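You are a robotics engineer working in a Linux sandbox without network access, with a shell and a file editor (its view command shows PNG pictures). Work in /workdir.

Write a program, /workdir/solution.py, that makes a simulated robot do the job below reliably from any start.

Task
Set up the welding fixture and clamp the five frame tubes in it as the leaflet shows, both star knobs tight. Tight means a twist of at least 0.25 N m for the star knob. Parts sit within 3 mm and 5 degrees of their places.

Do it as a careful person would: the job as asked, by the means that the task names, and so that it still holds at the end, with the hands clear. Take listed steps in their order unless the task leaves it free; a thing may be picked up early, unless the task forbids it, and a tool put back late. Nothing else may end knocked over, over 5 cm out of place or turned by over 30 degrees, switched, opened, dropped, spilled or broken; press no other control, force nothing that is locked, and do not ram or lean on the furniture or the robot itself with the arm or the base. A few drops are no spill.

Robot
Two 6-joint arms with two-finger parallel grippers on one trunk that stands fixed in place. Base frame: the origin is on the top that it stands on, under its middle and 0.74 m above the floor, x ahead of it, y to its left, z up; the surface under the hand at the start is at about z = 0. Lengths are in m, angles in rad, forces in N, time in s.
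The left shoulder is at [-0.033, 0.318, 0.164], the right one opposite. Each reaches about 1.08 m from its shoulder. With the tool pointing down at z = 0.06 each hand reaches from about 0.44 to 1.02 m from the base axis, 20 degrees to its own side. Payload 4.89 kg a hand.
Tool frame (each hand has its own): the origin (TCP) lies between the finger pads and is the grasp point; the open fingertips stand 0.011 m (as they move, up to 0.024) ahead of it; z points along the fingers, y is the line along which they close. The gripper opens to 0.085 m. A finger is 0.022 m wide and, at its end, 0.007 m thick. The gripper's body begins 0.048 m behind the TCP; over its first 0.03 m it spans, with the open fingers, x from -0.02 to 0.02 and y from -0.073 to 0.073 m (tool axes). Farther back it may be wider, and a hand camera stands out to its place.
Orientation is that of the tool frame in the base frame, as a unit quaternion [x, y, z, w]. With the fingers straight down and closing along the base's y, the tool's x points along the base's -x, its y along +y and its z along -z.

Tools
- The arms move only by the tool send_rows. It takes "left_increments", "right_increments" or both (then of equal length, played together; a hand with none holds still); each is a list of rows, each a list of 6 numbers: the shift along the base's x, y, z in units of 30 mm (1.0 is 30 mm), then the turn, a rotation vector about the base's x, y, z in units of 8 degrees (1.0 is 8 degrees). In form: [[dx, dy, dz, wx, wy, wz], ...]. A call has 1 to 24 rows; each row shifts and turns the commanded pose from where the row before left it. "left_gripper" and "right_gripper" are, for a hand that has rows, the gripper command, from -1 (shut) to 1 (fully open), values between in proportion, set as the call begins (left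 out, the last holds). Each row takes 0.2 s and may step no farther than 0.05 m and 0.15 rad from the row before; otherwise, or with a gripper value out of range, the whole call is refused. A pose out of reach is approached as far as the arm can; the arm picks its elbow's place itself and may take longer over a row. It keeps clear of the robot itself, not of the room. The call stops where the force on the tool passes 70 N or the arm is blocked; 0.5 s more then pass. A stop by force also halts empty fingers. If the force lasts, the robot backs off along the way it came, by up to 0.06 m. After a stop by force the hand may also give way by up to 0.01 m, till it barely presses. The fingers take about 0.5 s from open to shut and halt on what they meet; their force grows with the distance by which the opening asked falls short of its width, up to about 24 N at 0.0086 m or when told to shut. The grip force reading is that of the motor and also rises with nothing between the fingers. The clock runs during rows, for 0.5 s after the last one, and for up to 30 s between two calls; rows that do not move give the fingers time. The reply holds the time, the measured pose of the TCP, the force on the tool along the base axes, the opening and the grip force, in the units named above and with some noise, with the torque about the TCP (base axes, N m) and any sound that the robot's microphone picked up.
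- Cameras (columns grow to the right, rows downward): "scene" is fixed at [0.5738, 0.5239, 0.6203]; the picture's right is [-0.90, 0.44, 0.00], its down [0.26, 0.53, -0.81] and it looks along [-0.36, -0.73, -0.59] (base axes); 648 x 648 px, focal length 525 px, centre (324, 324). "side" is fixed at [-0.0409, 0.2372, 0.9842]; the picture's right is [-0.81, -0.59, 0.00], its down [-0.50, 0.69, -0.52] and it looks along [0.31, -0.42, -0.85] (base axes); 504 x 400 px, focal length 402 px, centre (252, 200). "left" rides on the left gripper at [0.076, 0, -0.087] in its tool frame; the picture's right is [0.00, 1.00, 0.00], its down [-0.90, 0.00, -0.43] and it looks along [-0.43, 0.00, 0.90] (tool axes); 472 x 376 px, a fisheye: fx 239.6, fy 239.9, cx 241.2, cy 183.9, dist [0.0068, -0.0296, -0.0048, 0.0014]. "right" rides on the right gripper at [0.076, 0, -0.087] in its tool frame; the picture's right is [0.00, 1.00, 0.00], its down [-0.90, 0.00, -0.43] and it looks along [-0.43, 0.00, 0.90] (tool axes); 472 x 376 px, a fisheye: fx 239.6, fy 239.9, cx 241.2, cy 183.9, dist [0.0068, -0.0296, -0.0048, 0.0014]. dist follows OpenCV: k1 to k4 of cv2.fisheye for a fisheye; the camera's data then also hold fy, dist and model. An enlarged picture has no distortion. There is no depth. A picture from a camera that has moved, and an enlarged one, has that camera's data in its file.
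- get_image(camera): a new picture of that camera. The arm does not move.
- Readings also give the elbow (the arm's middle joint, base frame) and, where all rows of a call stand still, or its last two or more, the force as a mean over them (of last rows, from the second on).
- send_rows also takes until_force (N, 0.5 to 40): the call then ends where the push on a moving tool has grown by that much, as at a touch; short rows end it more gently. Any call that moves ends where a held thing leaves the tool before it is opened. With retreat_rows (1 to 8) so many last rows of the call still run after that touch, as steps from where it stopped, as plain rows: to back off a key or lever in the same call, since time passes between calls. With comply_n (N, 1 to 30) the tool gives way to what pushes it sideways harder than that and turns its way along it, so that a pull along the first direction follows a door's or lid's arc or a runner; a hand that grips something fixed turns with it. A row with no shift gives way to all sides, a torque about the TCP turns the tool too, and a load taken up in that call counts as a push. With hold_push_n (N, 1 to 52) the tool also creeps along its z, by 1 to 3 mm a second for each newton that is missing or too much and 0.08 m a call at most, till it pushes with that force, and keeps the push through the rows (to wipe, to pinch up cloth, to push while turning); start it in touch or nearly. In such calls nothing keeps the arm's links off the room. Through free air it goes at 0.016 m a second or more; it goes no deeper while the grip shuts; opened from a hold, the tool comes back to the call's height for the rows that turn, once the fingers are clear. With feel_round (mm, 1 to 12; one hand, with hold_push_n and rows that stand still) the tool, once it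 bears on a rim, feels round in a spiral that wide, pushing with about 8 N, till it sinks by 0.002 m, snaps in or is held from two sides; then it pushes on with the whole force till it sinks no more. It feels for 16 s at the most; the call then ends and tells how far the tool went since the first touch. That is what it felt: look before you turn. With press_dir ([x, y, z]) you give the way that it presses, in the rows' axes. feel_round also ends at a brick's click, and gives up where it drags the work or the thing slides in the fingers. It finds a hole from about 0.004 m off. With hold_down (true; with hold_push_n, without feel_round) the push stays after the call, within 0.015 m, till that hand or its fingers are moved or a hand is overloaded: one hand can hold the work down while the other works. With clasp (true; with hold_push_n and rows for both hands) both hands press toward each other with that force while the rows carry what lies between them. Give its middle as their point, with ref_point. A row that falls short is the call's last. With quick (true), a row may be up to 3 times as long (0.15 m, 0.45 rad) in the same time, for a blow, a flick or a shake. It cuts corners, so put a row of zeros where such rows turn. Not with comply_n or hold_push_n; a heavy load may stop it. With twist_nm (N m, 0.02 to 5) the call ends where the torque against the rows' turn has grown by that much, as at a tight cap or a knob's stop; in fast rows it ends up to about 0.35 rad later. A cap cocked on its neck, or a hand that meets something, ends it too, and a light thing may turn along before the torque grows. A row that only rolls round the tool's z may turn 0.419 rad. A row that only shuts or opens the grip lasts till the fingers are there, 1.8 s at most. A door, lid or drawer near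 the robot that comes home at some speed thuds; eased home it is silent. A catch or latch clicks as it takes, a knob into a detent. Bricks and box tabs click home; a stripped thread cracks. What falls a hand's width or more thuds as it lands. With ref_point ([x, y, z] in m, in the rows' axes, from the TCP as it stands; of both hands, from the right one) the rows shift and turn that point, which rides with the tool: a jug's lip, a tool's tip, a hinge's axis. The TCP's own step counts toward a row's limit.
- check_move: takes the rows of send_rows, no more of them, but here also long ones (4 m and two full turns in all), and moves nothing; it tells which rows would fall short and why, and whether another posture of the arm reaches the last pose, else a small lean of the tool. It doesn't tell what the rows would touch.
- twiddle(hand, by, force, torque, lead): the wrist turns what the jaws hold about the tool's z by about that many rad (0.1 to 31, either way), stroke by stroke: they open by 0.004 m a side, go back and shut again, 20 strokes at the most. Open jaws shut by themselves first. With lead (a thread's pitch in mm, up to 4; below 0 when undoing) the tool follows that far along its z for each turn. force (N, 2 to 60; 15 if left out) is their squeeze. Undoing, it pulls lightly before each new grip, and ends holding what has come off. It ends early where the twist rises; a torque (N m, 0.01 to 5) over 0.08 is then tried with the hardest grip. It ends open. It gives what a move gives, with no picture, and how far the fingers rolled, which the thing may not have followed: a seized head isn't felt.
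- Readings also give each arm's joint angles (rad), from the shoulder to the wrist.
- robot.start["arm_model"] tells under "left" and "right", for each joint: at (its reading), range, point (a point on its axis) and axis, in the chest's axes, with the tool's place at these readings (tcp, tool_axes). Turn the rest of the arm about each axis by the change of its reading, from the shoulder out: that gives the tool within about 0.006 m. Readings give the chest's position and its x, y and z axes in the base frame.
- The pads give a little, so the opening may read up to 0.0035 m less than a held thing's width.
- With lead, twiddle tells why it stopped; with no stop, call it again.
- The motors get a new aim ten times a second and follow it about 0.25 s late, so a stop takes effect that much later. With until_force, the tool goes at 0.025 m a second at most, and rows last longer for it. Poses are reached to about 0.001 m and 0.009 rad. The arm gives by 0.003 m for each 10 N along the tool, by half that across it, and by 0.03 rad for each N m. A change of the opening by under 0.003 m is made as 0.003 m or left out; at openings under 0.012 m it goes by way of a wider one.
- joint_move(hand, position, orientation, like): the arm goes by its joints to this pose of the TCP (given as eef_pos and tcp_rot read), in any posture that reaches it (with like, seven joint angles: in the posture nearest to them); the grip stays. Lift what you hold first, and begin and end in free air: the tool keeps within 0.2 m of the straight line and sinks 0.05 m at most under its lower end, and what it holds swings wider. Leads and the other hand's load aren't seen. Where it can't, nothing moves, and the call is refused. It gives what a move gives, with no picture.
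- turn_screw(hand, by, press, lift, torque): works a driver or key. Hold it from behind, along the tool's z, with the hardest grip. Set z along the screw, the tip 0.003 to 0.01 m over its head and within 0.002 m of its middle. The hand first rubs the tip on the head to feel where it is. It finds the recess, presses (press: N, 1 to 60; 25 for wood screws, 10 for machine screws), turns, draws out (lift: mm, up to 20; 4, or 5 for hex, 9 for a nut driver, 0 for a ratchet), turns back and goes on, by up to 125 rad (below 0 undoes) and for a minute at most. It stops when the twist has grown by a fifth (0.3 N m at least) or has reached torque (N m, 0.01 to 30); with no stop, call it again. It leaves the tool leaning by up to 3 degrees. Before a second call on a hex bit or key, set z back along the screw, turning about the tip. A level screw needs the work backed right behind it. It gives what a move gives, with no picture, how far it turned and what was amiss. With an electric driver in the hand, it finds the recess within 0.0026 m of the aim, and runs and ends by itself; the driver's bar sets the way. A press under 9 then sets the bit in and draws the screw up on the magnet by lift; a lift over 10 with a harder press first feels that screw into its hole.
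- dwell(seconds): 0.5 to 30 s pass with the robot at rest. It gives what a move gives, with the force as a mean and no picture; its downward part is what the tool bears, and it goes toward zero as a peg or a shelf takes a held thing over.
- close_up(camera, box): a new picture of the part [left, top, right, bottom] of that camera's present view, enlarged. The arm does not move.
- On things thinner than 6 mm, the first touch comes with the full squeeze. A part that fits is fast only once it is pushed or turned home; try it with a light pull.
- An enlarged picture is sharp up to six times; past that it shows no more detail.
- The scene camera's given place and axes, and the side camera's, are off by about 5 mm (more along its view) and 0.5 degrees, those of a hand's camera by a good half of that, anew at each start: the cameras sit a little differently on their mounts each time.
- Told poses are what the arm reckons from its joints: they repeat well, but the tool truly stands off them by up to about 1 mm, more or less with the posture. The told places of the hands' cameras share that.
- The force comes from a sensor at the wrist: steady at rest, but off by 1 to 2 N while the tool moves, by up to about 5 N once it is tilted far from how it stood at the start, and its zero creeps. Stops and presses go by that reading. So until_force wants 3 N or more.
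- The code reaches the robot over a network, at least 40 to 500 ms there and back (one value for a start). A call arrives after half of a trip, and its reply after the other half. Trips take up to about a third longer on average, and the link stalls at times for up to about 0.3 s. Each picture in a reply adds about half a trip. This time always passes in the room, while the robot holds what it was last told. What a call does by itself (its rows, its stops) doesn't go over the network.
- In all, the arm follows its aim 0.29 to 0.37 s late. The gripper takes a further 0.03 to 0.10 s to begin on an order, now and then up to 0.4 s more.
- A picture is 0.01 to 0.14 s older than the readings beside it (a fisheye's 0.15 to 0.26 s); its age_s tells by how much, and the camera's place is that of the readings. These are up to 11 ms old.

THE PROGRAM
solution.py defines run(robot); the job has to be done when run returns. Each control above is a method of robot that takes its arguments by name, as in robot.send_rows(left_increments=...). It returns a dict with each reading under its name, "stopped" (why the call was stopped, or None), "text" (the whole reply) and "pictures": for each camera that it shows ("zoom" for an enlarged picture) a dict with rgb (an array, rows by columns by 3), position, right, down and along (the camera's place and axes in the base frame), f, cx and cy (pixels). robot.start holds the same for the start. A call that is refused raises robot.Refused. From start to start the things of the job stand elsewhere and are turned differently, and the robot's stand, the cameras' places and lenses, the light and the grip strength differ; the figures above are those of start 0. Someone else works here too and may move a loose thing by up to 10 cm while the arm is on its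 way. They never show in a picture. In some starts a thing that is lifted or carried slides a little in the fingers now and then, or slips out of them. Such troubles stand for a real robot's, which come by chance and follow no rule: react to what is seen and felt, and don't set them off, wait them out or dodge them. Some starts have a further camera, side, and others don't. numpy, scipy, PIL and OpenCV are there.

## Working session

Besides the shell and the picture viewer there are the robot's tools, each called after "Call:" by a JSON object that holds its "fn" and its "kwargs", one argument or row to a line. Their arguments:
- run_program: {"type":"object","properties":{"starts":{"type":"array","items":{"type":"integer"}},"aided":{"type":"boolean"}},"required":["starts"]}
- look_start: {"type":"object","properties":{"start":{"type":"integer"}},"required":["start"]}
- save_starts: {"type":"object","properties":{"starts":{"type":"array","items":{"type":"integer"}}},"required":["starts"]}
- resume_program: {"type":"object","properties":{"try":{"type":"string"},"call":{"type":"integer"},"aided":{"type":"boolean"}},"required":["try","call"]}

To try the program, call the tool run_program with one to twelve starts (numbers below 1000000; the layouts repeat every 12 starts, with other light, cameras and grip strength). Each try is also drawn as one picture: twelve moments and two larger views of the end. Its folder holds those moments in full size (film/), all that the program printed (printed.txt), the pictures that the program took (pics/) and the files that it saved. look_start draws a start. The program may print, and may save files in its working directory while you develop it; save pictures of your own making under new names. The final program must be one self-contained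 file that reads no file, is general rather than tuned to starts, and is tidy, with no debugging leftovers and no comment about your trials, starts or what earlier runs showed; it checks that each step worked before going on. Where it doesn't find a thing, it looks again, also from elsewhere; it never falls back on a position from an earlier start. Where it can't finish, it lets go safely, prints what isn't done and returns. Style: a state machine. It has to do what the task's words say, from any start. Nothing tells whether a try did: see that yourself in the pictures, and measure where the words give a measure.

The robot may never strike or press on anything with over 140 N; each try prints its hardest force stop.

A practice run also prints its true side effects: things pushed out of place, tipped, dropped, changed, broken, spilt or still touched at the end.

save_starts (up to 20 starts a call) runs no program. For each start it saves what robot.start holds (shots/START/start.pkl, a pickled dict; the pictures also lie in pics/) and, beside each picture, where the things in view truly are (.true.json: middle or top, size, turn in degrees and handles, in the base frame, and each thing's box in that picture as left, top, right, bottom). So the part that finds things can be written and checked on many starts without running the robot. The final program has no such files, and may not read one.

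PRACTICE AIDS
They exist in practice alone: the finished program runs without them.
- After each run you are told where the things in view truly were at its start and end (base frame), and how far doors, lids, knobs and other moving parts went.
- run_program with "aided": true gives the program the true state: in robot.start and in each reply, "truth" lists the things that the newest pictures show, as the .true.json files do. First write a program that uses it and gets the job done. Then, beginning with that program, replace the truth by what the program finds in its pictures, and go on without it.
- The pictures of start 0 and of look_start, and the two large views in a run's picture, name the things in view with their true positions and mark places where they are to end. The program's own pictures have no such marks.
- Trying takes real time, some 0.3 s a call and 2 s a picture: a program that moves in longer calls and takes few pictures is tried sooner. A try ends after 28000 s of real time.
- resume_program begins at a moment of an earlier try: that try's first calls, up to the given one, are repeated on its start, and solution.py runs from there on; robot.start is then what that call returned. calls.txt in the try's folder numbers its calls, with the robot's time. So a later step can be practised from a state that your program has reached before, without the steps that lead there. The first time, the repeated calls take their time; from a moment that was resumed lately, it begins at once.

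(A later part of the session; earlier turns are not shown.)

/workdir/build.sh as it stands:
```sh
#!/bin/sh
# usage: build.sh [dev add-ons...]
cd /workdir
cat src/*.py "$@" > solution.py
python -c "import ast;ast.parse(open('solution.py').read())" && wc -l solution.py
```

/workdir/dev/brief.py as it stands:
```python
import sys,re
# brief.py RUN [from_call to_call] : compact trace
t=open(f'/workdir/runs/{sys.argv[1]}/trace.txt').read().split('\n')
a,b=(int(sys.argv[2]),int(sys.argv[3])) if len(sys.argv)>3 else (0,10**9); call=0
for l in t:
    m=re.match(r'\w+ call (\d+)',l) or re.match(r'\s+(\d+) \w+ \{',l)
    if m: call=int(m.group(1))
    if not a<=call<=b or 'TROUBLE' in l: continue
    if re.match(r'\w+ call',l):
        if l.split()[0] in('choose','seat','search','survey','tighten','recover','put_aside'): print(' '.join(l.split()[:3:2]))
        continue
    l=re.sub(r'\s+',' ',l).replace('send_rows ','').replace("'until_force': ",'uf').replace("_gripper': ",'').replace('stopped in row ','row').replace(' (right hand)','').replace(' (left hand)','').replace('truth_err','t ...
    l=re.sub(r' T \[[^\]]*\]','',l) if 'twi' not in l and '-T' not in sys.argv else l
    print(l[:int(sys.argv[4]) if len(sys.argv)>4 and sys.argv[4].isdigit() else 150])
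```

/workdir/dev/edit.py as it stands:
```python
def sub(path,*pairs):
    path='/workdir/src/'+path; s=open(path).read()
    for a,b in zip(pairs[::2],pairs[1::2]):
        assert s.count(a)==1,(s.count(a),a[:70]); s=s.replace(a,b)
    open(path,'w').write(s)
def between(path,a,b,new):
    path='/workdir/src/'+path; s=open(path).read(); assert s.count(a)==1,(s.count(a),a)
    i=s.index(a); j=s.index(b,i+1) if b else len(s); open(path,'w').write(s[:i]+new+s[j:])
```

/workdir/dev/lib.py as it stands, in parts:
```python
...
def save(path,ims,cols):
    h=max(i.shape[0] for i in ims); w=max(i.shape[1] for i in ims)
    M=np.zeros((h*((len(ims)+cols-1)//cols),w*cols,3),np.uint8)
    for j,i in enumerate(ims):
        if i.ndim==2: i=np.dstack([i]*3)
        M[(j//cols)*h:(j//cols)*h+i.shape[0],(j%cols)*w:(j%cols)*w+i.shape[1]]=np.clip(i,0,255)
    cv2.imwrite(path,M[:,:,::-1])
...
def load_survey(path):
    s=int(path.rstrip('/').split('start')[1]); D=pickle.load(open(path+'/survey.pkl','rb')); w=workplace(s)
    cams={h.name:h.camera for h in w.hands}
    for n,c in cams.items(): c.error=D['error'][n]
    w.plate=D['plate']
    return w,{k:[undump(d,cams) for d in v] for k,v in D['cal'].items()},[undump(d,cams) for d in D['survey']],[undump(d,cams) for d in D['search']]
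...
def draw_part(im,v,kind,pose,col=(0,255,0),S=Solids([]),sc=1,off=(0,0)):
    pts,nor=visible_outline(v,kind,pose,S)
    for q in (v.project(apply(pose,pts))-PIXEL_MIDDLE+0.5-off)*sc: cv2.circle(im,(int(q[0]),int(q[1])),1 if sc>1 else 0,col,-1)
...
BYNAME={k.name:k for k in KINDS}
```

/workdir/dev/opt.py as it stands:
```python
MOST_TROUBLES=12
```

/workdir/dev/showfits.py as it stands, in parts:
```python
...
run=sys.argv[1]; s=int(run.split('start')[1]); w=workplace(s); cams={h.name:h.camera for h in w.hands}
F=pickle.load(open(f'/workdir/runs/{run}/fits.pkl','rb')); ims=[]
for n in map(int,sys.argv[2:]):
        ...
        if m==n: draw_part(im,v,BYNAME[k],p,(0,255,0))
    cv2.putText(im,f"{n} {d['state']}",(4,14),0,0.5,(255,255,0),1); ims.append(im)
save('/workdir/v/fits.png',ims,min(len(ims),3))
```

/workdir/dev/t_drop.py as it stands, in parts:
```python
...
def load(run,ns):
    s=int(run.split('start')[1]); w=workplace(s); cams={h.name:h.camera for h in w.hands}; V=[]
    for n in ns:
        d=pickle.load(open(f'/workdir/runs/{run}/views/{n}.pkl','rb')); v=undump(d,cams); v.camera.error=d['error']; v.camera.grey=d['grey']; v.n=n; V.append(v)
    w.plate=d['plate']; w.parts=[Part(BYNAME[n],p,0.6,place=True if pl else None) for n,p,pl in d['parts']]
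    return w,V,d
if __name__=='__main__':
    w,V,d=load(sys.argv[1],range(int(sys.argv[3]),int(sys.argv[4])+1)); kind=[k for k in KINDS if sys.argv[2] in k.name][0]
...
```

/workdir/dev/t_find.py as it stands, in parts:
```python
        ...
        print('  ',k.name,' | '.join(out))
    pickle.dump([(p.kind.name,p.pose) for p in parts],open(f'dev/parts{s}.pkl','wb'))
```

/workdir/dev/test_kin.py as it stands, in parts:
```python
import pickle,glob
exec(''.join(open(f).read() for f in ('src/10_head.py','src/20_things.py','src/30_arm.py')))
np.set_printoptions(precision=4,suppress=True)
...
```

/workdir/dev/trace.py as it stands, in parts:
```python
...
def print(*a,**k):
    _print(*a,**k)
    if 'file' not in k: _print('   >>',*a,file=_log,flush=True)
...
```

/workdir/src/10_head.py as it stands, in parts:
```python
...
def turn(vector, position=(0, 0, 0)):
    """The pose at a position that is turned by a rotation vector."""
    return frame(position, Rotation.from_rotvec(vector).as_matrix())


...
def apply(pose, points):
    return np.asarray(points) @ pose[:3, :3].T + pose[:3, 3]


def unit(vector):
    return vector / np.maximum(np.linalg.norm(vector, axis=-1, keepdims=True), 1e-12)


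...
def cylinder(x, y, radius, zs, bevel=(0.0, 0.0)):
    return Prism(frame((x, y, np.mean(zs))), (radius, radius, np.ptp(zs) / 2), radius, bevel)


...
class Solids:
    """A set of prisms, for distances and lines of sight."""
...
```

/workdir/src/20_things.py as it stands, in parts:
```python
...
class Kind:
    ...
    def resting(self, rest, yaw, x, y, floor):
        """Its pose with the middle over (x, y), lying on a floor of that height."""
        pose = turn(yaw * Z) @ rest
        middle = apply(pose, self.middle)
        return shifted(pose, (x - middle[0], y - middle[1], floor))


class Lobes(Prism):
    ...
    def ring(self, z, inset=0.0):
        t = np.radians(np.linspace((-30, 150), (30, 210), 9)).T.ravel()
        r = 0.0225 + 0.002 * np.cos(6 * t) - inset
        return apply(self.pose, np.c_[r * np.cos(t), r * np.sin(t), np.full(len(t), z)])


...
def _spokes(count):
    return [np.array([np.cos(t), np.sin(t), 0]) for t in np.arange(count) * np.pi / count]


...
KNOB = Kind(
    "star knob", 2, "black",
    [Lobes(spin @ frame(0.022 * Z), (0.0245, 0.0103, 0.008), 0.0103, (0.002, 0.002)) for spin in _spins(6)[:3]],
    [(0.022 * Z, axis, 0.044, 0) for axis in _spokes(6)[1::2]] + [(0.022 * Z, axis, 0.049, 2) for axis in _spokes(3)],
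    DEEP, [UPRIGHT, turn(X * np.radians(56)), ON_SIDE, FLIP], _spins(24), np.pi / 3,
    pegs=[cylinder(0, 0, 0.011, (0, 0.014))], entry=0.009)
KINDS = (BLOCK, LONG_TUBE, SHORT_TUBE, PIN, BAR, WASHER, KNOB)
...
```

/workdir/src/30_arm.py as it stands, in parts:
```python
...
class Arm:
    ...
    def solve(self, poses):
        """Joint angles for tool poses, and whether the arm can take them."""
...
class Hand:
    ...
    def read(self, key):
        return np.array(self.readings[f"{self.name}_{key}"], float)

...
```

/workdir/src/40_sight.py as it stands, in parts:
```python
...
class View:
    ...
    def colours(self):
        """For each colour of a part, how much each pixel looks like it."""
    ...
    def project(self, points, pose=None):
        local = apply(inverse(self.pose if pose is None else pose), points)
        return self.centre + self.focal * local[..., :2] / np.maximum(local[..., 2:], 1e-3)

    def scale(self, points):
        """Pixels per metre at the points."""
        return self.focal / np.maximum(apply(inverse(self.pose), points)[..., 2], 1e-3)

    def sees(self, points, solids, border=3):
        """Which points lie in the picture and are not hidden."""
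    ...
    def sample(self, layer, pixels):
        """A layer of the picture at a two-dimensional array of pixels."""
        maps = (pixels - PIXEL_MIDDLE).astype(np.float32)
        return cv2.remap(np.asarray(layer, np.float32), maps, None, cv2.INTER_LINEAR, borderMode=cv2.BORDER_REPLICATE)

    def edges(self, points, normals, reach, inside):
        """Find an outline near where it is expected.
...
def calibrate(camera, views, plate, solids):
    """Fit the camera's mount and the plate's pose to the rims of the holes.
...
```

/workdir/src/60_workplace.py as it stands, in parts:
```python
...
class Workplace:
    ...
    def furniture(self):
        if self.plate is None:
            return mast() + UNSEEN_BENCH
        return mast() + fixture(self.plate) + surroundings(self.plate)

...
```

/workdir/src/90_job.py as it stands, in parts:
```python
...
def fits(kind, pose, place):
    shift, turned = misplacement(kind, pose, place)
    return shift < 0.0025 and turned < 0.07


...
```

```bash
cd /workdir && ./build.sh dev/trace.py dev/opt.py && python dev/t_drop.py 014_start13 bar 94 96 0.474 -0.533 && cp v/fits.png v/a.png && python dev/t_drop.py 014_start17 block 44 46 $(python - <<'EOF'
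import pickle,numpy as np
d=pickle.load(open('/workdir/runs/014_start17/views/44.pkl','rb')); T=d['told']; c=np.array([(236-d['c'][0])/d['f'],(236-d['c'][1])/d['f'],1]); r=T[:3,:3]@c; p=T[:3,3]-r*(T[2,3]-0.03)/r[2]; print(p[0],p[1])
EOF
) && python -c "
import cv2,numpy as np
cv2.imwrite('/workdir/v/fits.png',np.vstack([cv2.imread('/workdir/v/a.png'),cv2.imread('/workdir/v/fits.png')]))"
```

```text
2334 solution.py
lying 1 0.7s
   -0.11 [ 0.4051 -0.4852  0.045 ] [0. 0. 1.] overlap False
tumbled 29 8.0s
   0.73 [ 0.4744 -0.5322  0.0799] [ 0.14 -0.19  0.97] overlap False
   0.73 [ 0.4743 -0.5321  0.08  ] [-0.14  0.21  0.97] overlap False
   0.72 [ 0.4743 -0.5321  0.0796] [ 0.14 -0.1   0.98] overlap False
[]
lying 3 1.2s
   0.32 [0.5437 0.2102 0.0256] [0.2  0.2  0.96] overlap False
   0.14 [0.5731 0.1689 0.0256] [0.2  0.2  0.96] overlap False
   0.11 [0.5853 0.2355 0.0256] [0.2  0.2  0.96] overlap False
tumbled 44 7.0s
   0.67 [0.544  0.2099 0.0198] [ 0.28 -0.02 -0.96] overlap False
   0.67 [0.5441 0.2099 0.0197] [ 0.28 -0.03 -0.96] overlap False
   0.43 [0.5648 0.1923 0.0441] [-0.28  0.96 -0.03] overlap False
[]
```

View /workdir/v/fits.png

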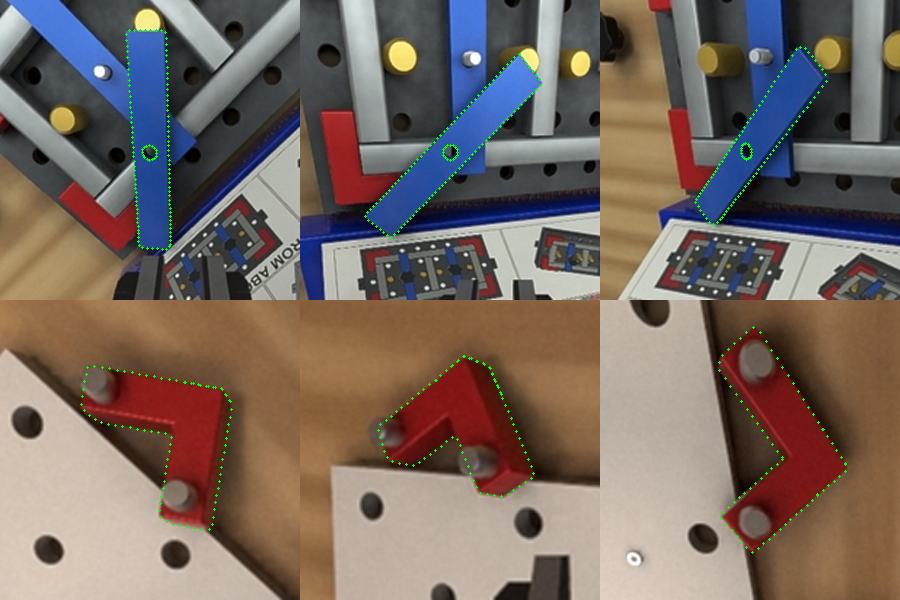

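```bash
cd /workdir && printf 'MOST_TROUBLES=5\nRESUME=("014_start15",772)\n' > dev/opt.py && ./build.sh dev/trace.py dev/opt.py
```

```text
2335 solution.py
```

Call:
{"fn": "resume_program", "kwargs": {
  "try": "014_start15",
  "call": 772,
  "aided": true
}}

```text
start 15: the program ran to its end; ended at 2749 s after 479 calls; force stops 0; side effects: none; picture: runs/015_start15/film.png
truly, at the start (base frame, m): corner block middle [0.377, 0.345, 0.022], turned -90.0 degrees; corner block middle [0.377, 0.24, 0.022], turned -90.0 degrees; corner block middle [0.558, 0.35, 0.02], turned 103.0 degrees; corner block middle [0.482, 0.24, 0.022], turned -90.0 degrees; stop pin middle [0.159, 0.115, 0.026], turned -102.0 degrees; stop pin middle [0.101, 0.195, 0.026], turned -49.0 degrees; stop pin middle [0.14, 0.252, 0.026], turned 74.0 degrees; stop pin middle [0.371, 0.421, 0.026], turned -128.0 degrees; long tube middle [0.226, 0.13, 0.013], turned -93.0 degrees; long tube middle [0.231, -0.214, 0.013], turned -96.0 degrees; short tube middle [0.211, -0.46, 0.013], turned -116.0 degrees; short tube middle [0.404, -0.349, 0.013], turned -98.0 degrees; short tube middle [0.406, -0.551, 0.013], turned 8.0 degrees; clamp bar middle [0.466, -0.398, 0.005], turned -90.0 degrees; thick washer middle [0.106, -0.148, 0.004], turned -152.0 degrees; clamp bar middle [0.583, -0.398, 0.005], turned -74.0 degrees
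truly, at the end (base frame, m): corner block middle [0.48, -0.19, 0.044], turned -90.0 degrees; corner block middle [0.48, 0.11, 0.044], turned 0.0 degrees; corner block middle [0.33, -0.19, 0.044], turned -180.0 degrees; corner block middle [0.33, 0.11, 0.044], turned 90.0 degrees; stop pin middle [0.405, -0.015, 0.052], turned -123.0 degrees; stop pin middle [0.405, -0.065, 0.052], turned -94.0 degrees; stop pin middle [0.405, 0.085, 0.052], turned 70.0 degrees; stop pin middle [0.405, -0.165, 0.052], turned -10.0 degrees; long tube middle [0.329, -0.04, 0.053], turned 90.0 degrees; long tube middle [0.481, -0.041, 0.053], turned -90.0 degrees; short tube middle [0.404, -0.041, 0.053], turned 0.0 degrees; short tube middle [0.406, 0.111, 0.053], turned 0.0 degrees; short tube middle [0.404, -0.191, 0.053], turned 0.0 degrees; clamp bar middle [0.405, -0.115, 0.07], turned -180.0 degrees; thick washer middle [0.406, -0.115, 0.079], turned -110.0 degrees; clamp bar middle [0.405, 0.035, 0.07], turned 0.0 degrees
The star knob has slid in the fingers.
seat: the knob's thread did not catch
seat: the knob's thread did not catch
carry: the left arm did not get where it was sent (stopped in row 9 (left hand): the held thing left the tool; the commanded pose is now the measured one)
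The star knob has slid in the fingers.
tighten: the knob does not get tight
No star knob is known.
No star knob is known.
No star knob is known.
No star knob is known.
Not done: step 9, star knob 2 of 2
real 1310s cpu 228s troubles 4 mem 270
```

```bash
cd /workdir; python dev/brief.py 015_start15 772 1000 260 -T | grep -v "uf15\|uf25\|uf10" | cut -c1-330 | head -120
```

```text
choose 772
 plan left star knob [0.142 -0.278 .018] -> step 9, star knob 1 of 2 cost 1.0 tilt 3/0
 776 {left1.0} [-0.218 0.7939 0.392] F [-0.6 -0.2 0.4] T [-.02 -.04 .02] w .0852 
 inspect v0 star knob score 0.95/0.60 at [0.143 -0.279 .018] 
 plan left star knob [0.143 -0.279 .018] -> step 9, star knob 1 of 2 cost 0.6 tilt 3/0
 783 {left0.55} [.0621 -0.2857 0.2225] F [-0.4 0.1 0.6] T [-.05 .04 .05] w .0665 
 approach v1 star knob score 0.75/0.60 at [0.143 -0.279 .018] 
 789 {uf6} [0.145 -0.2798 .0613] F [-0.6 -0.2 0.6] T [-.02 -.06 .04] w .0665 
 790 {uf5} [0.1439 -0.2791 .0333] F [-0.8 -0.4 0.6] T [-.01 -0.1 .05] w .0665 
 791 {left-1.0} [0.1439 -0.2792 .0335] F [-0.7 -0.1 0.7] T [-.04 -.09 .03] w .042 
 held v2 SLID [-2.1 -0. -0.] turn -4 -> 
 >> The star knob has slid in the fingers.
seat 797
 799 {uf8} [0.4063 -0.1161 0.133] F [-0.6 -0.3 -0.1] T [-.02 -.04 .06] w .042 
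 800 {uf4} [0.406 -0.1159 0.1269] F [-0.4 -0.3 1.1] T [-.02 -.04 .05] w .042 row9: TOUCH
 801 {hold_push_n: 5, press_dir: [0, 0, -1]} [0.4055 -0.1136 0.1269] F [-0.5 0.4 5.5] T [-.06 -.04 .03] w .042 
 802 {hold_push_n: 5, press_dir: [0, 0, -1]} [0.4061 -0.115 0.1268] F [-0.3 0.2 5.8] T [-0.1 -.01 .04] w .042 
 803 {uf4} [0.4058 -0.115 0.1292] F [-0.8 0.2 -0.2] T [-.08 -.05 .03] w .042 
 >> seat: the knobs thread did not catch
recover 803
 held v3 
seat 810
 812 {uf8} [0.4053 -0.1158 0.1329] F [-0.7 0.1 -0.2] T [-.08 -.06 .05] w .0415 
 813 {uf4} [0.4053 -0.116 0.1267] F [-0.5 -0.3 0.7] T [-.04 -.03 .06] w .0415 row9: TOUCH
 814 {hold_push_n: 5, press_dir: [0, 0, -1]} [0.4044 -0.1136 0.1267] F [0.2 -1.1 3.1] T [-.06 -0.11 .05] w .0415 
 815 {hold_push_n: 5, press_dir: [0, 0, -1]} [0.4065 -0.115 0.1267] F [-2.1 0.2 3.5] T [-0.12 0. .06] w .0415 
 816 {uf4} [0.4062 -0.1147 0.1288] F [-0.5 0. -0.1] T [-.03 -.03 .03] w .0415 
 >> seat: the knobs thread did not catch
recover 816
put_aside 819
 plan left star knob [-.002 0. .015] -> [-0.23 -.04 -.04] cost 0.8 tilt 4/4
 820 {} [0.1771 -.0804 0.1024] F [-0.7 0.2 0.2] T [-.07 -.05 .03] w .0 row9: the held thing left the tool; the commanded pose is now the measured one
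 glide left [0.791 0.358 1.63 2.061 1.587 -2.834] -> [1.096 0.1839 2.0586 2.3006 1.6083 -2.5698] got [1.096 0.183 2.059 2.304 1.609 -2.571] left joints allow a turn about the tools z of: [0.349, -5.585] row9: the held thing left the tool; the commanded pose is
 >> carry: the left arm did not get where it was sent (row9: the held thing left the tool; the commanded pose is now the measured one)
recover 820
 823 {left-0.72} [0.1773 -.0805 0.1023] F [-0.9 0.3 0.3] T [-.08 -.08 .03] w .012 
search 824
 825 {left1.0} [0.1772 -.0804 0.1226] F [-0.8 -0.2 0.1] T [-.05 -0.1 .04] w .0848 
 stock v4-7 10s gone [star knob]
survey 837
 877 {right1.0} [-0.2179 -0.7949 0.3923] F [1.4 -1.4 0.3] T [0.21 0.17 .01] w .0848 
 stock v8-25 33s gone []
 found star knob 0.40 [0.344 -0.465 .022] up [0. 0. 1.] 
 known [(knob, 0.4)]
choose 897
 plan right star knob [0.344 -0.465 .022] -> step 9, star knob 1 of 2 cost 1.7 tilt 0/0
 inspect v26 star knob score 0.40/0.40 at [0.343 -0.465 .022] 
 plan right star knob [0.343 -0.465 .022] -> step 9, star knob 1 of 2 cost 1.6 tilt 0/0
 902 {right0.55} [0.4151 -0.4455 0.1426] F [1.3 -2.2 0.5] T [0.26 0.18 -.06] w .066 
 approach v27 star knob score 0.94/0.40 at [0.344 -0.465 .022] 
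 907 {uf6} [0.3438 -0.4646 .0646] F [1.3 -1.2 1.1] T [0.17 0.2 .03] w .066 
 908 {uf5} [0.3441 -0.4649 .036] F [1.2 -1.4 0.6] T [0.19 0.17 .03] w .066 
 909 {right-1.0} [0.3441 -0.4649 .0361] F [1.5 -1.2 1.3] T [0.17 0.22 .03] w .0415 
 held v28 SLID [-1.5 0. 0.] turn -2 -> 
 >> The star knob has slid in the fingers.
seat 914
 916 {uf8} [0.4051 -0.1158 0.1329] F [1.2 -1.2 -0.1] T [0.16 0.19 .03] w .0415 
 917 {uf4} [0.4048 -0.1153 0.13] F [1.3 -1.1 -0.4] T [0.15 0.19 .02] w .0415 row6: TOUCH
 918 {hold_push_n: 5, press_dir: [0, 0, -1]} [0.4046 -0.115 0.1277] F [2.3 -0.5 5.] T [.08 0.23 .07] w .0415 
 919 {hold_push_n: 5, press_dir: [0, 0, -1]} [0.4048 -0.1147 0.127] F [3.9 -0.1 5.4] T [.06 0.27 .08] w .0415 
 920 {uf4} [0.4048 -0.1147 0.127] F [5. 0.3 0.9] T [0.12 0.19 .05] w .0415 row2: TOUCH
 921 {right0.49} [0.4037 -0.1151 0.1271] F [1.5 -1.2 0.3] T [0.16 0.22 .03] w .0636 
choose 922
tighten 922
 923 {right0.93} [0.4033 -0.1152 0.1626] F [1. -1. -0.3] T [0.13 0.15 .02] w .0828 
 926 {uf6} [0.4037 -0.115 0.1157] F [1. -1.2 0.4] T [0.17 0.17 .04] w .0828 
 927 twiddle {hand: right, by: 12, force: 20, torque: 0.4, lead: 1.5} [0.4046 -0.1149 0.1142] F [1.1 -1.3 0.6] T [0.18 0.16 .03] w .0624 fingers rolled: 12.008 strokes: 5
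 929 {right-1.0} [0.4049 -0.1151 0.117] F [0.4 -0.7 2.8] T [.04 0.14 .04] w .0475 
 931 {twist_nm: 0.35000000000000003} [0.4049 -0.1152 0.1169] F [1. -0.7 0.3] T [.09 0.16 .07] w .0475 
 932 {right0.41} [0.4049 -0.1151 0.1169] F [1. -0.7 0.2] T [0.1 0.15 .03] w .0604 
 934 twiddle {hand: right, by: 12, force: 20, torque: 0.4, lead: 1.5} [0.4047 -0.115 0.1148] F [1.1 -0.4 -0.4] T [.04 0.18 .03] w .0653 fingers rolled: 12.008 strokes: 5
 936 {right-1.0} [0.4048 -0.1148 0.1152] F [0.4 0.3 -0.1] T [-0.13 -.08 .06] w .0475 
 938 {twist_nm: 0.35000000000000003} [0.4048 -0.1148 0.1151] F [-0.1 0.6 0.4] T [-0.3 -0.14 .08] w .0475 
 939 {right0.41} [0.4048 -0.1148 0.1151] F [0.5 -0.1 0.3] T [.01 .09 .03] w .0604 
 941 twiddle {hand: right, by: 12, force: 20, torque: 0.4, lead: 1.5} [0.4049 -0.1149 0.1139] F [0.7 -0.7 -0.1] T [0.11 0.11 .03] w .0665 fingers rolled: 7.837 strokes: 5 stopped: the twist at the wrist rose to the torque asked for
 943 {right-1.0} [0.4043 -0.1153 0.1164] F [4.5 -1.1 0.1] T [0.52 0.26 0.38] w .0424 
 945 {twist_nm: 0.35000000000000003} [0.4043 -0.1153 0.1163] F [1.6 -0.9 0.5] T [0.15 0.13 .07] w .0424 row3: the torque grew by the amount asked; the commanded pose is now the measured one
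 946 {right0.41} [0.4043 -0.1153 0.1162] F [1.1 -0.9 0.4] T [0.13 0.17 .01] w .06 
 948 twiddle {hand: right, by: 12, force: 20, torque: 0.4, lead: 1.5} [0.4043 -0.1155 0.1162] F [0.6 -0.6 0.5] T [.08 0.1 .04] w .0628 fingers rolled: .0 strokes: 2 stopped: the twist at the wrist rose to the torque asked for
 950 {right-1.0} [0.4044 -0.1154 0.1164] F [0.7 -1.2 2.4] T [0.41 0.31 0.49] w .042 
 952 {twist_nm: 0.35000000000000003} [0.4044 -0.1155 0.1162] F [0.7 -0.8 0.7] T [-.08 .04 -.02] w .042 row3: the torque grew by the amount asked; the commanded pose is now the measured one
 953 {right0.41} [0.4044 -0.1155 0.1162] F [0.8 -0.5 0.] T [.07 0.11 .03] w .0607 
 955 twiddle {hand: right, by: 12, force: 20, torque: 0.4, lead: 1.5} [0.4048 -0.115 0.1165] F [0.6 -0.6 -0.1] T [.09 0.1 .01] w .0616 fingers rolled: .0 strokes: 2 stopped: the twist at the wrist rose to the torque asked for
 957 {right-1.0} [0.4041 -0.1155 0.1159] F [1.1 -3.4 0.6] T [-0.18 -.03 0.51] w .0415 
 959 {twist_nm: 0.35000000000000003} [0.4042 -0.1151 0.1159] F [1.6 -0.2 -0.2] T [0.1 0.15 .07] w .042 row4: the torque grew by the amount asked; the commanded pose is now the measured one
 960 {right0.41} [0.4042 -0.1151 0.1158] F [0.6 -0.8 0.1] T [0.12 0.1 .03] w .0607 
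 962 twiddle {hand: right, by: 12, force: 20, torque: 0.4, lead: 1.5} [0.4043 -0.115 0.1159] F [0.8 -0.1 -0.3] T [.01 0.12 .03] w .0616 fingers rolled: .0 strokes: 2 stopped: the twist at the wrist rose to the torque asked for
 964 {right-1.0} [0.4043 -0.115 0.1161] F [1.1 -0.8 -0.2] T [-.01 0.13 -0.17] w .0415 
 966 {twist_nm: 0.35000000000000003} [0.4043 -0.115 0.116] F [0.3 -0.2 0.1] T [-.07 -.01 -.08] w .042 row3: the torque grew by the amount asked; the commanded pose is now the measured one
 967 {right0.41} [0.4044 -0.115 0.116] F [0.6 -0.3 0.] T [.06 0.11 .02] w .0604 
 >> tighten: the knob does not get tight
recover 968
search 971
 972 {right1.0} [0.4039 -0.1152 0.1454] F [0.4 -0.9 -0.3] T [0.12 .07 -.01] w .0852 
 stock v29-32 17s gone []
survey 984
 stock v33-50 31s gone []
 known []
```

```bash
cd /workdir && cat > dev/sv.py <<'EOF'
exec(open('/workdir/dev/t_drop.py').read().split("if __name__")[0])
# sv.py RUN size cols view...
run=sys.argv[1]; size=int(sys.argv[2]); ims=[]
F=pickle.load(open(f'/workdir/runs/{run}/fits.pkl','rb'))
for n in map(int,sys.argv[4:]):
    w,(v,),d=load(run,[n]); im=v.rgb.copy()
    if d['held']: draw_part(im,v,BYNAME[d['held'][0]],v.tool@d['held'][1],(255,0,0))
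    for m,k,p in F:
        if m==n: draw_part(im,v,BYNAME[k],p,(0,255,0))
    im=cv2.resize(im,(size,size),interpolation=cv2.INTER_AREA); cv2.putText(im,f"{n} {d['state']}",(4,14),0,0.5,(255,255,0),1); ims.append(im)
save('/workdir/v/fits.png',ims,int(sys.argv[3]))
EOF
python dev/sv.py 015_start15 330 4 1 2 27 28 4 5 6 7 29 30 31 32
```

```text
(no output)
```

View /workdir/v/fits.png

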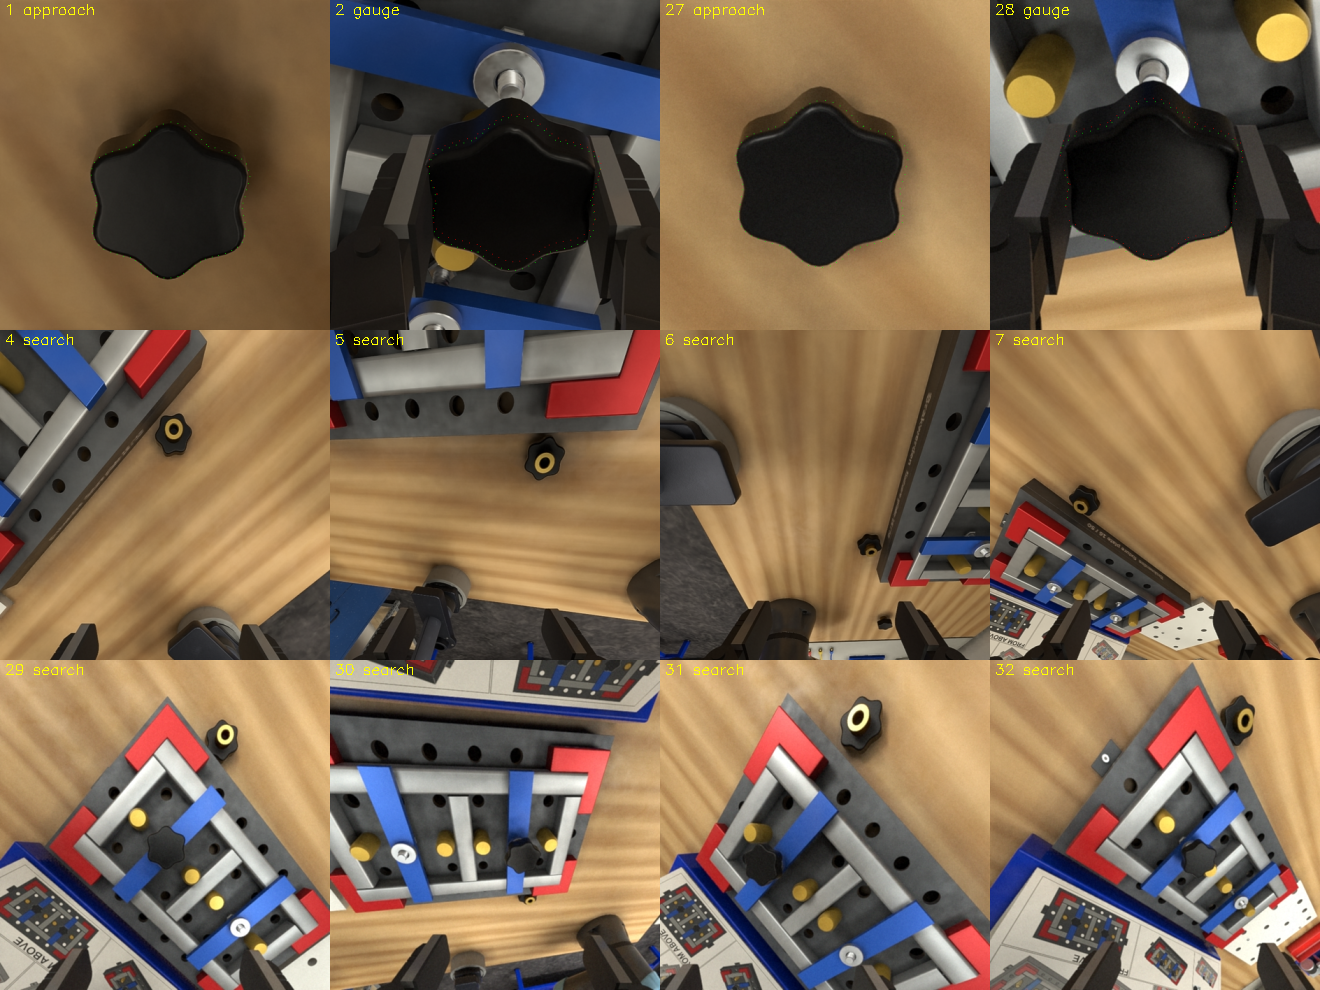

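```bash
cd /workdir && cat > /tmp/k1.py <<'EOF'
exec(open('/workdir/dev/t_drop.py').read().split("if __name__")[0])
px={4:(174,103),5:(215,128),7:(94,168),29:(225,76),31:(200,62),32:(250,62)}
V={n:load('015_start15',[n])[1][0] for n in px}
A=np.zeros((3,3));b=np.zeros(3)
for n,p in px.items():
    v=V[n]; p=np.array(p)*472/330; r=unit(v.pose[:3,:3]@np.r_[(p-v.centre)/v.focal,1]); M=np.eye(3)-np.outer(r,r); A+=M; b+=M@v.pose[:3,3]
c=np.linalg.solve(A,b); print(c)
ims=[]
for n,v in V.items():
    pose=KNOB.resting(KNOB.rests[3],0,c[0],c[1],0)
    m=c; u=v.project(m); r=int(0.04*v.scale(m)); o=np.int32(u)-r
    big=cv2.copyMakeBorder(v.rgb,500,500,500,500,0)[o[1]+500:o[1]+500+2*r,o[0]+500:o[0]+500+2*r]
    im=cv2.resize(big,(300,300),interpolation=cv2.INTER_CUBIC); im=np.uint8(255*(im/255)**0.6); ims.append(im); print(n,np.round(unit(c-v.pose[:3,3]),2))
for n in (1,27,2):
    v=load('015_start15',[n])[1][0]; im=np.uint8(255*(v.rgb/255)**0.55); ims.append(cv2.resize(im[100:420,80:400],(300,300)))
save('/workdir/v/fits.png',ims,3)
EOF
python /tmp/k1.py; cat dev/knobshape.py | head -20
```

```text
[ 0.2476 -0.1635  0.0136]
4 [ 0.2  -0.25 -0.95]
5 [-0.22 -0.09 -0.97]
7 [ 0.57  0.01 -0.82]
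29 [-0.41 -0.13 -0.9 ]
31 [-0.12 -0.37 -0.92]
32 [-0.42  0.25 -0.87]
exec(open('/workdir/dev/lib.py').read())
L=pickle.load(open('runs/009_start3/log1.pkl','rb'))
for l in L:
    if l['tag']=='knob pre': p=l['pic']
v=fixed_view(p)
ch=np.stack(np.meshgrid(np.arange(-.04,.04,.0001),np.arange(-.04,.04,.0001),indexing='ij'),-1)
P=np.dstack([ch+(0.3428,-0.465),np.full(ch.shape[:2],0.030)])
im=v.sample(v.rgb,v.project(P))
f=im.astype(float); m=((f[...,0]-f[...,2])<12)&(f.mean(2)<70)
m=ndimage.binary_fill_holes(ndimage.binary_opening(m,iterations=3))
c=np.array(ndimage.center_of_mass(m)); print(c)
t=np.radians(np.arange(0,360,3)); r=[]
for a in t:
    s=np.arange(150,300); q=np.int32(c+s[:,None]*[np.cos(a),np.sin(a)]); r.append(s[np.argmin(m[q[:,0],q[:,1]])])
r=np.array(r)/10; print(r); F=np.fft.rfft(r)/len(r); print(np.round(np.abs(F[[0,1,2,3,6,12,18]])*[1,2,2,2,2,2,2],2))
im[m^ndimage.binary_erosion(m)]=(0,255,0)
cv2.imwrite('v/a.png',im[...,::-1])
```

View /workdir/v/fits.png

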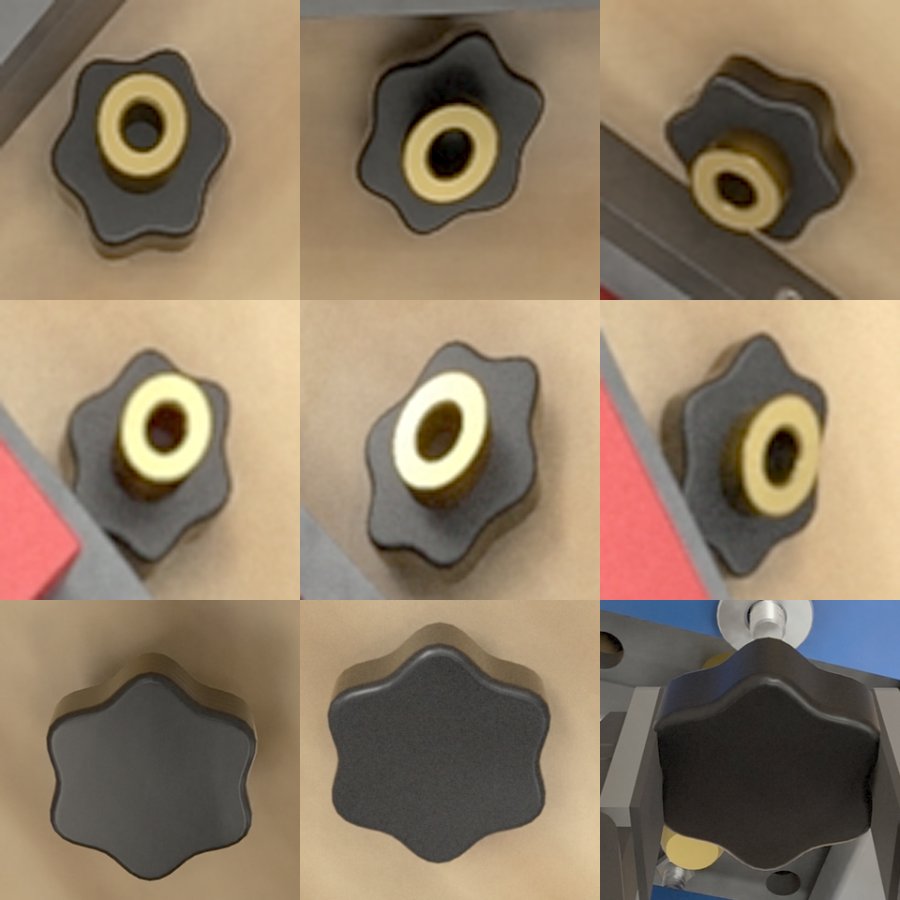

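```bash
cd /workdir && cat > /tmp/k2.py <<'EOF'
exec(open('/workdir/dev/t_drop.py').read().split("if __name__")[0])
V={n:load('015_start15',[n])[1][0] for n in (4,5,7,29,31,32,27,1,28,26,0)}
c=np.array([0.2476,-0.1635,0.0136])
def tri(px):
    A=np.zeros((3,3));b=np.zeros(3)
    for n,p in px.items():
        v=V[n]; u=v.project(c); r=int(0.04*v.scale(c)); o=np.int32(u)-r; p=o+np.array(p)*2*r/300-0.25
        r=unit(v.pose[:3,:3]@np.r_[(p-v.centre)/v.focal,1]); M=np.eye(3)-np.outer(r,r); A+=M; b+=M@v.pose[:3,3]
    return np.linalg.solve(A,b)
h=tri({4:(142,125),5:(151,153),7:(136,187)}); print('hub left cam',h)
h2=tri({29:(166,127),31:(140,132),32:(181,157)}); print('hub right cam',h2)
g=np.stack(np.meshgrid(np.arange(-.035,.035,.00025),np.arange(-.035,.035,.00025),indexing='ij'),-1)
ims=[]
for z in (0.012,0.016,h[2]):
    for n in (4,5,7,31):
        v=V[n]; hh=h if n<20 else h2; im=np.uint8(255*(v.sample(v.rgb,v.project(np.dstack([g+hh[:2],np.full(g.shape[:2],z)])))/255)**0.6)
        for r in ((0.025,0.0205) if z<0.02 else (0.011,0.005)): cv2.circle(im,(140,140),int(r/.00025),(0,255,0),1)
        ims.append(im)
save('/workdir/v/fits.png',ims,4)
# star profile from above
v=V[27]; g=np.stack(np.meshgrid(np.arange(-.04,.04,.0001),np.arange(-.04,.04,.0001),indexing='ij'),-1)
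im=v.sample(v.rgb,v.project(np.dstack([g+(0.3441,-0.4649),np.full(g.shape[:2],0.029)]))); f=im.astype(float); m=((f[...,0]-f[...,2])<12)&(f.mean(2)<70)
m=ndimage.binary_fill_holes(ndimage.binary_opening(m,iterations=3)); cc=np.array(ndimage.center_of_mass(m)); print(cc)
r=[]
for a in np.radians(np.arange(0,360,3)):
    s=np.arange(150,300); q=np.int32(cc+s[:,None]*[np.cos(a),np.sin(a)]); r.append(s[np.argmin(m[q[:,0],q[:,1]])])
r=np.array(r)/10; print(r.reshape(6,20).mean(0).round(1)); F=np.fft.rfft(r)/len(r); print(np.round(np.abs(F[[0,1,2,3,6,12,18]])*[1,2,2,2,2,2,2],2))
EOF
python /tmp/k2.py
```

```text
hub left cam [ 0.2504 -0.1623  0.027 ]
hub right cam [ 0.2494 -0.163   0.03  ]
[398.9619 394.1308]
[21.8 21.2 20.6 20.1 19.8 19.5 19.5 19.7 20.  20.4 20.9 21.6 22.2 22.7 23.1 23.3 23.4 23.2 22.8 22.4]
[21.41  0.08  0.09  0.01  1.94  0.02  0.  ]
```

View /workdir/v/fits.png

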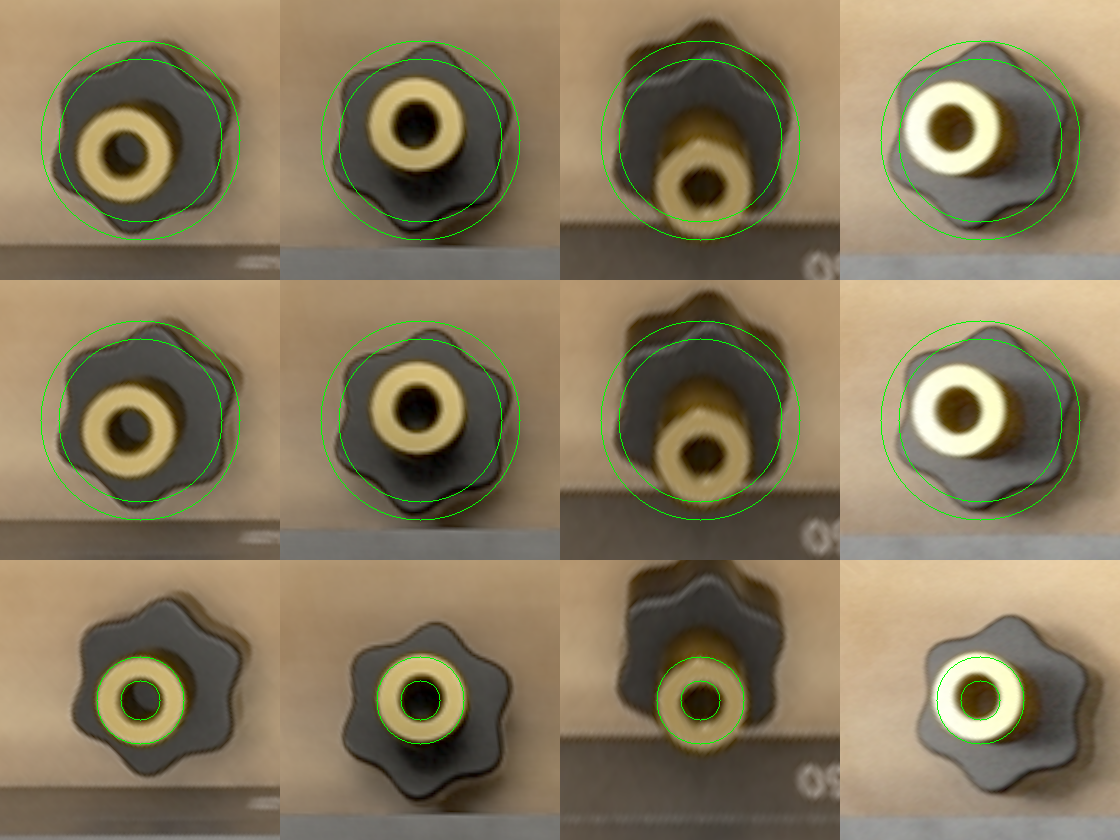

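```bash
cd /workdir && cat > /tmp/k3.py <<'EOF'
exec(open('/workdir/dev/t_drop.py').read().split("if __name__")[0])
def star(a,b,z):
    t=np.arange(60)*np.pi/30; r=a+b*np.cos(6*t); P=np.c_[r*np.cos(t),r*np.sin(t),0*t+z]; return P
def joint(V,c0):
    best=None
    for yaw in np.radians(np.arange(0,60,10)):
        x=np.array([c0[0],c0[1],0.028,yaw,0.022,0.002])
        for reach in(0.004,0.003,0.002,0.001,0.001):
            F=[]
            for v in V:
                P=apply(turn(Z*x[3],(x[0],x[1],0)),star(x[4],x[5],x[2])); u=v.project(P); T=unit(np.roll(u,-1,0)-np.roll(u,1,0)); N=T[:,::-1]*(-1,1)
                if np.sum(N*(u-u.mean(0)))<0: N=-N
                far=(P-P.mean(0))@unit((P.mean(0)-v.pose[:3,3])*(1,1,0))
                px,wt=v.edges(P,N,reach,v.colours['black']); F.append((v,N,px,wt/v.scale(P)))
            f=lambda x: np.concatenate([w*np.sum(N*(v.project(apply(turn(Z*x[3],(x[0],x[1],0)),star(x[4],x[5],x[2])))-px),1) for v,N,px,w in F])*1000
            r=optimize.least_squares(f,x,loss='soft_l1',f_scale=0.3,x_scale=[1e-3,1e-3,1e-3,.03,1e-3,1e-3]); x=r.x
        if x[5]>0.001 and(best is None or r.cost<best[0]): best=r.cost,x
    return best
for path in ('runs/011_start0','runs/011_start3','runs/011_start5','runs/011_start11'):
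    w,cal,sur,sea=load_survey(path); s=int(path.split('start')[1])
    for h in w.hands: calibrate(h.camera,cal[h.name],w.plate,Solids(w.furniture()))
    for n,p in pickle.load(open(f'dev/parts{s}.pkl','rb')):
        if n=='star knob':
            V=[v for v in sur if v.sees(apply(p,star(.025,0,.03)),Solids(w.furniture())).all()]
            if len(V)>2: c,x=joint(V,p[:3,3]); print(s,len(V),round(c,1),np.round(x[[2,4,5]]*1000,1))
V=load('015_start15',[26,27])[1]; print(joint(V,(0.344,-0.465)))
V=load('015_start15',[0,1])[1]; print(joint(V,(0.143,-0.279)))
EOF
python /tmp/k3.py
```

```text
0 4 4.5 [25.4 55.3  3. ]
3 3 4.4 [28.2 22.1  1.8]
5 3 6.5 [27.2 22.1  1.8]
11 5 12.0 [28.1 22.2  1.8]
(np.float64(0.33619840159070813), array([ 0.3442, -0.4653,  0.0284,  0.8218,  0.0219,  0.002 ]))
(np.float64(0.4546560273872782), array([ 0.143 , -0.2781,  0.0271,  1.0348,  0.0219,  0.002 ]))
```

```bash
cd /workdir && python - <<'EOF'
import sys; sys.path.insert(0,'/workdir/dev')
from edit import *
sub('20_things.py',"r = 0.0225 + 0.002 * np.cos(6 * t) - inset","r = 0.022 + 0.002 * np.cos(6 * t) - inset",
"(0.0245, 0.0103, 0.008), 0.0103, (0.002, 0.002))","(0.024, 0.01, 0.006), 0.01, (0.001, 0.001))",
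"axis, 0.044, 0) for axis in _spokes(6)[1::2]] + [(0.022 * Z, axis, 0.049, 2)","axis, 0.043, 0) for axis in _spokes(6)[1::2]] + [(0.022 * Z, axis, 0.048, 2)",
"np.radians(56)","np.radians(58)","cylinder(0, 0, 0.011, (0, 0.014))], entry=0.009","cylinder(0, 0, 0.011, (0, 0.016))], entry=0.0105")
EOF
python dev/t_drop.py 015_start15 knob 4 7 0.18 -0.08
cat > /tmp/k4.py <<'EOF'
exec(open('/workdir/dev/t_drop.py').read().split("if __name__")[0])
w,V,d=load('015_start15',[29,30,31,32]); ims=[]
for f in (lambda v:v.rgb, lambda v:v.colours['black']*255., lambda v:(v.logs-v.camera.grey)[...,1]*128+128):
    for v in V: ims.append(cv2.resize(np.float32(f(v)),(330,330),interpolation=cv2.INTER_AREA))
save('/workdir/v/fits.png',ims,4)
EOF
python /tmp/k4.py
```

```text
lying 4 0.7s
   0.19 [-0.0366  0.1256  0.022 ] [0. 0. 1.] overlap False
   0.15 [ 0.3551 -0.009   0.062 ] [0. 0. 1.] overlap False
   0.11 [ 0.355  -0.0782  0.062 ] [0. 0. 1.] overlap False
tumbled 53 6.0s
   0.27 [0.3497 0.0253 0.1001] [-0.1   0.98  0.2 ] overlap False
   0.24 [ 0.2502 -0.1619  0.0077] [ 0.  0. -1.] overlap False
   0.23 [0.3491 0.0224 0.1006] [ 0.01  1.   -0.  ] overlap False
[]
```

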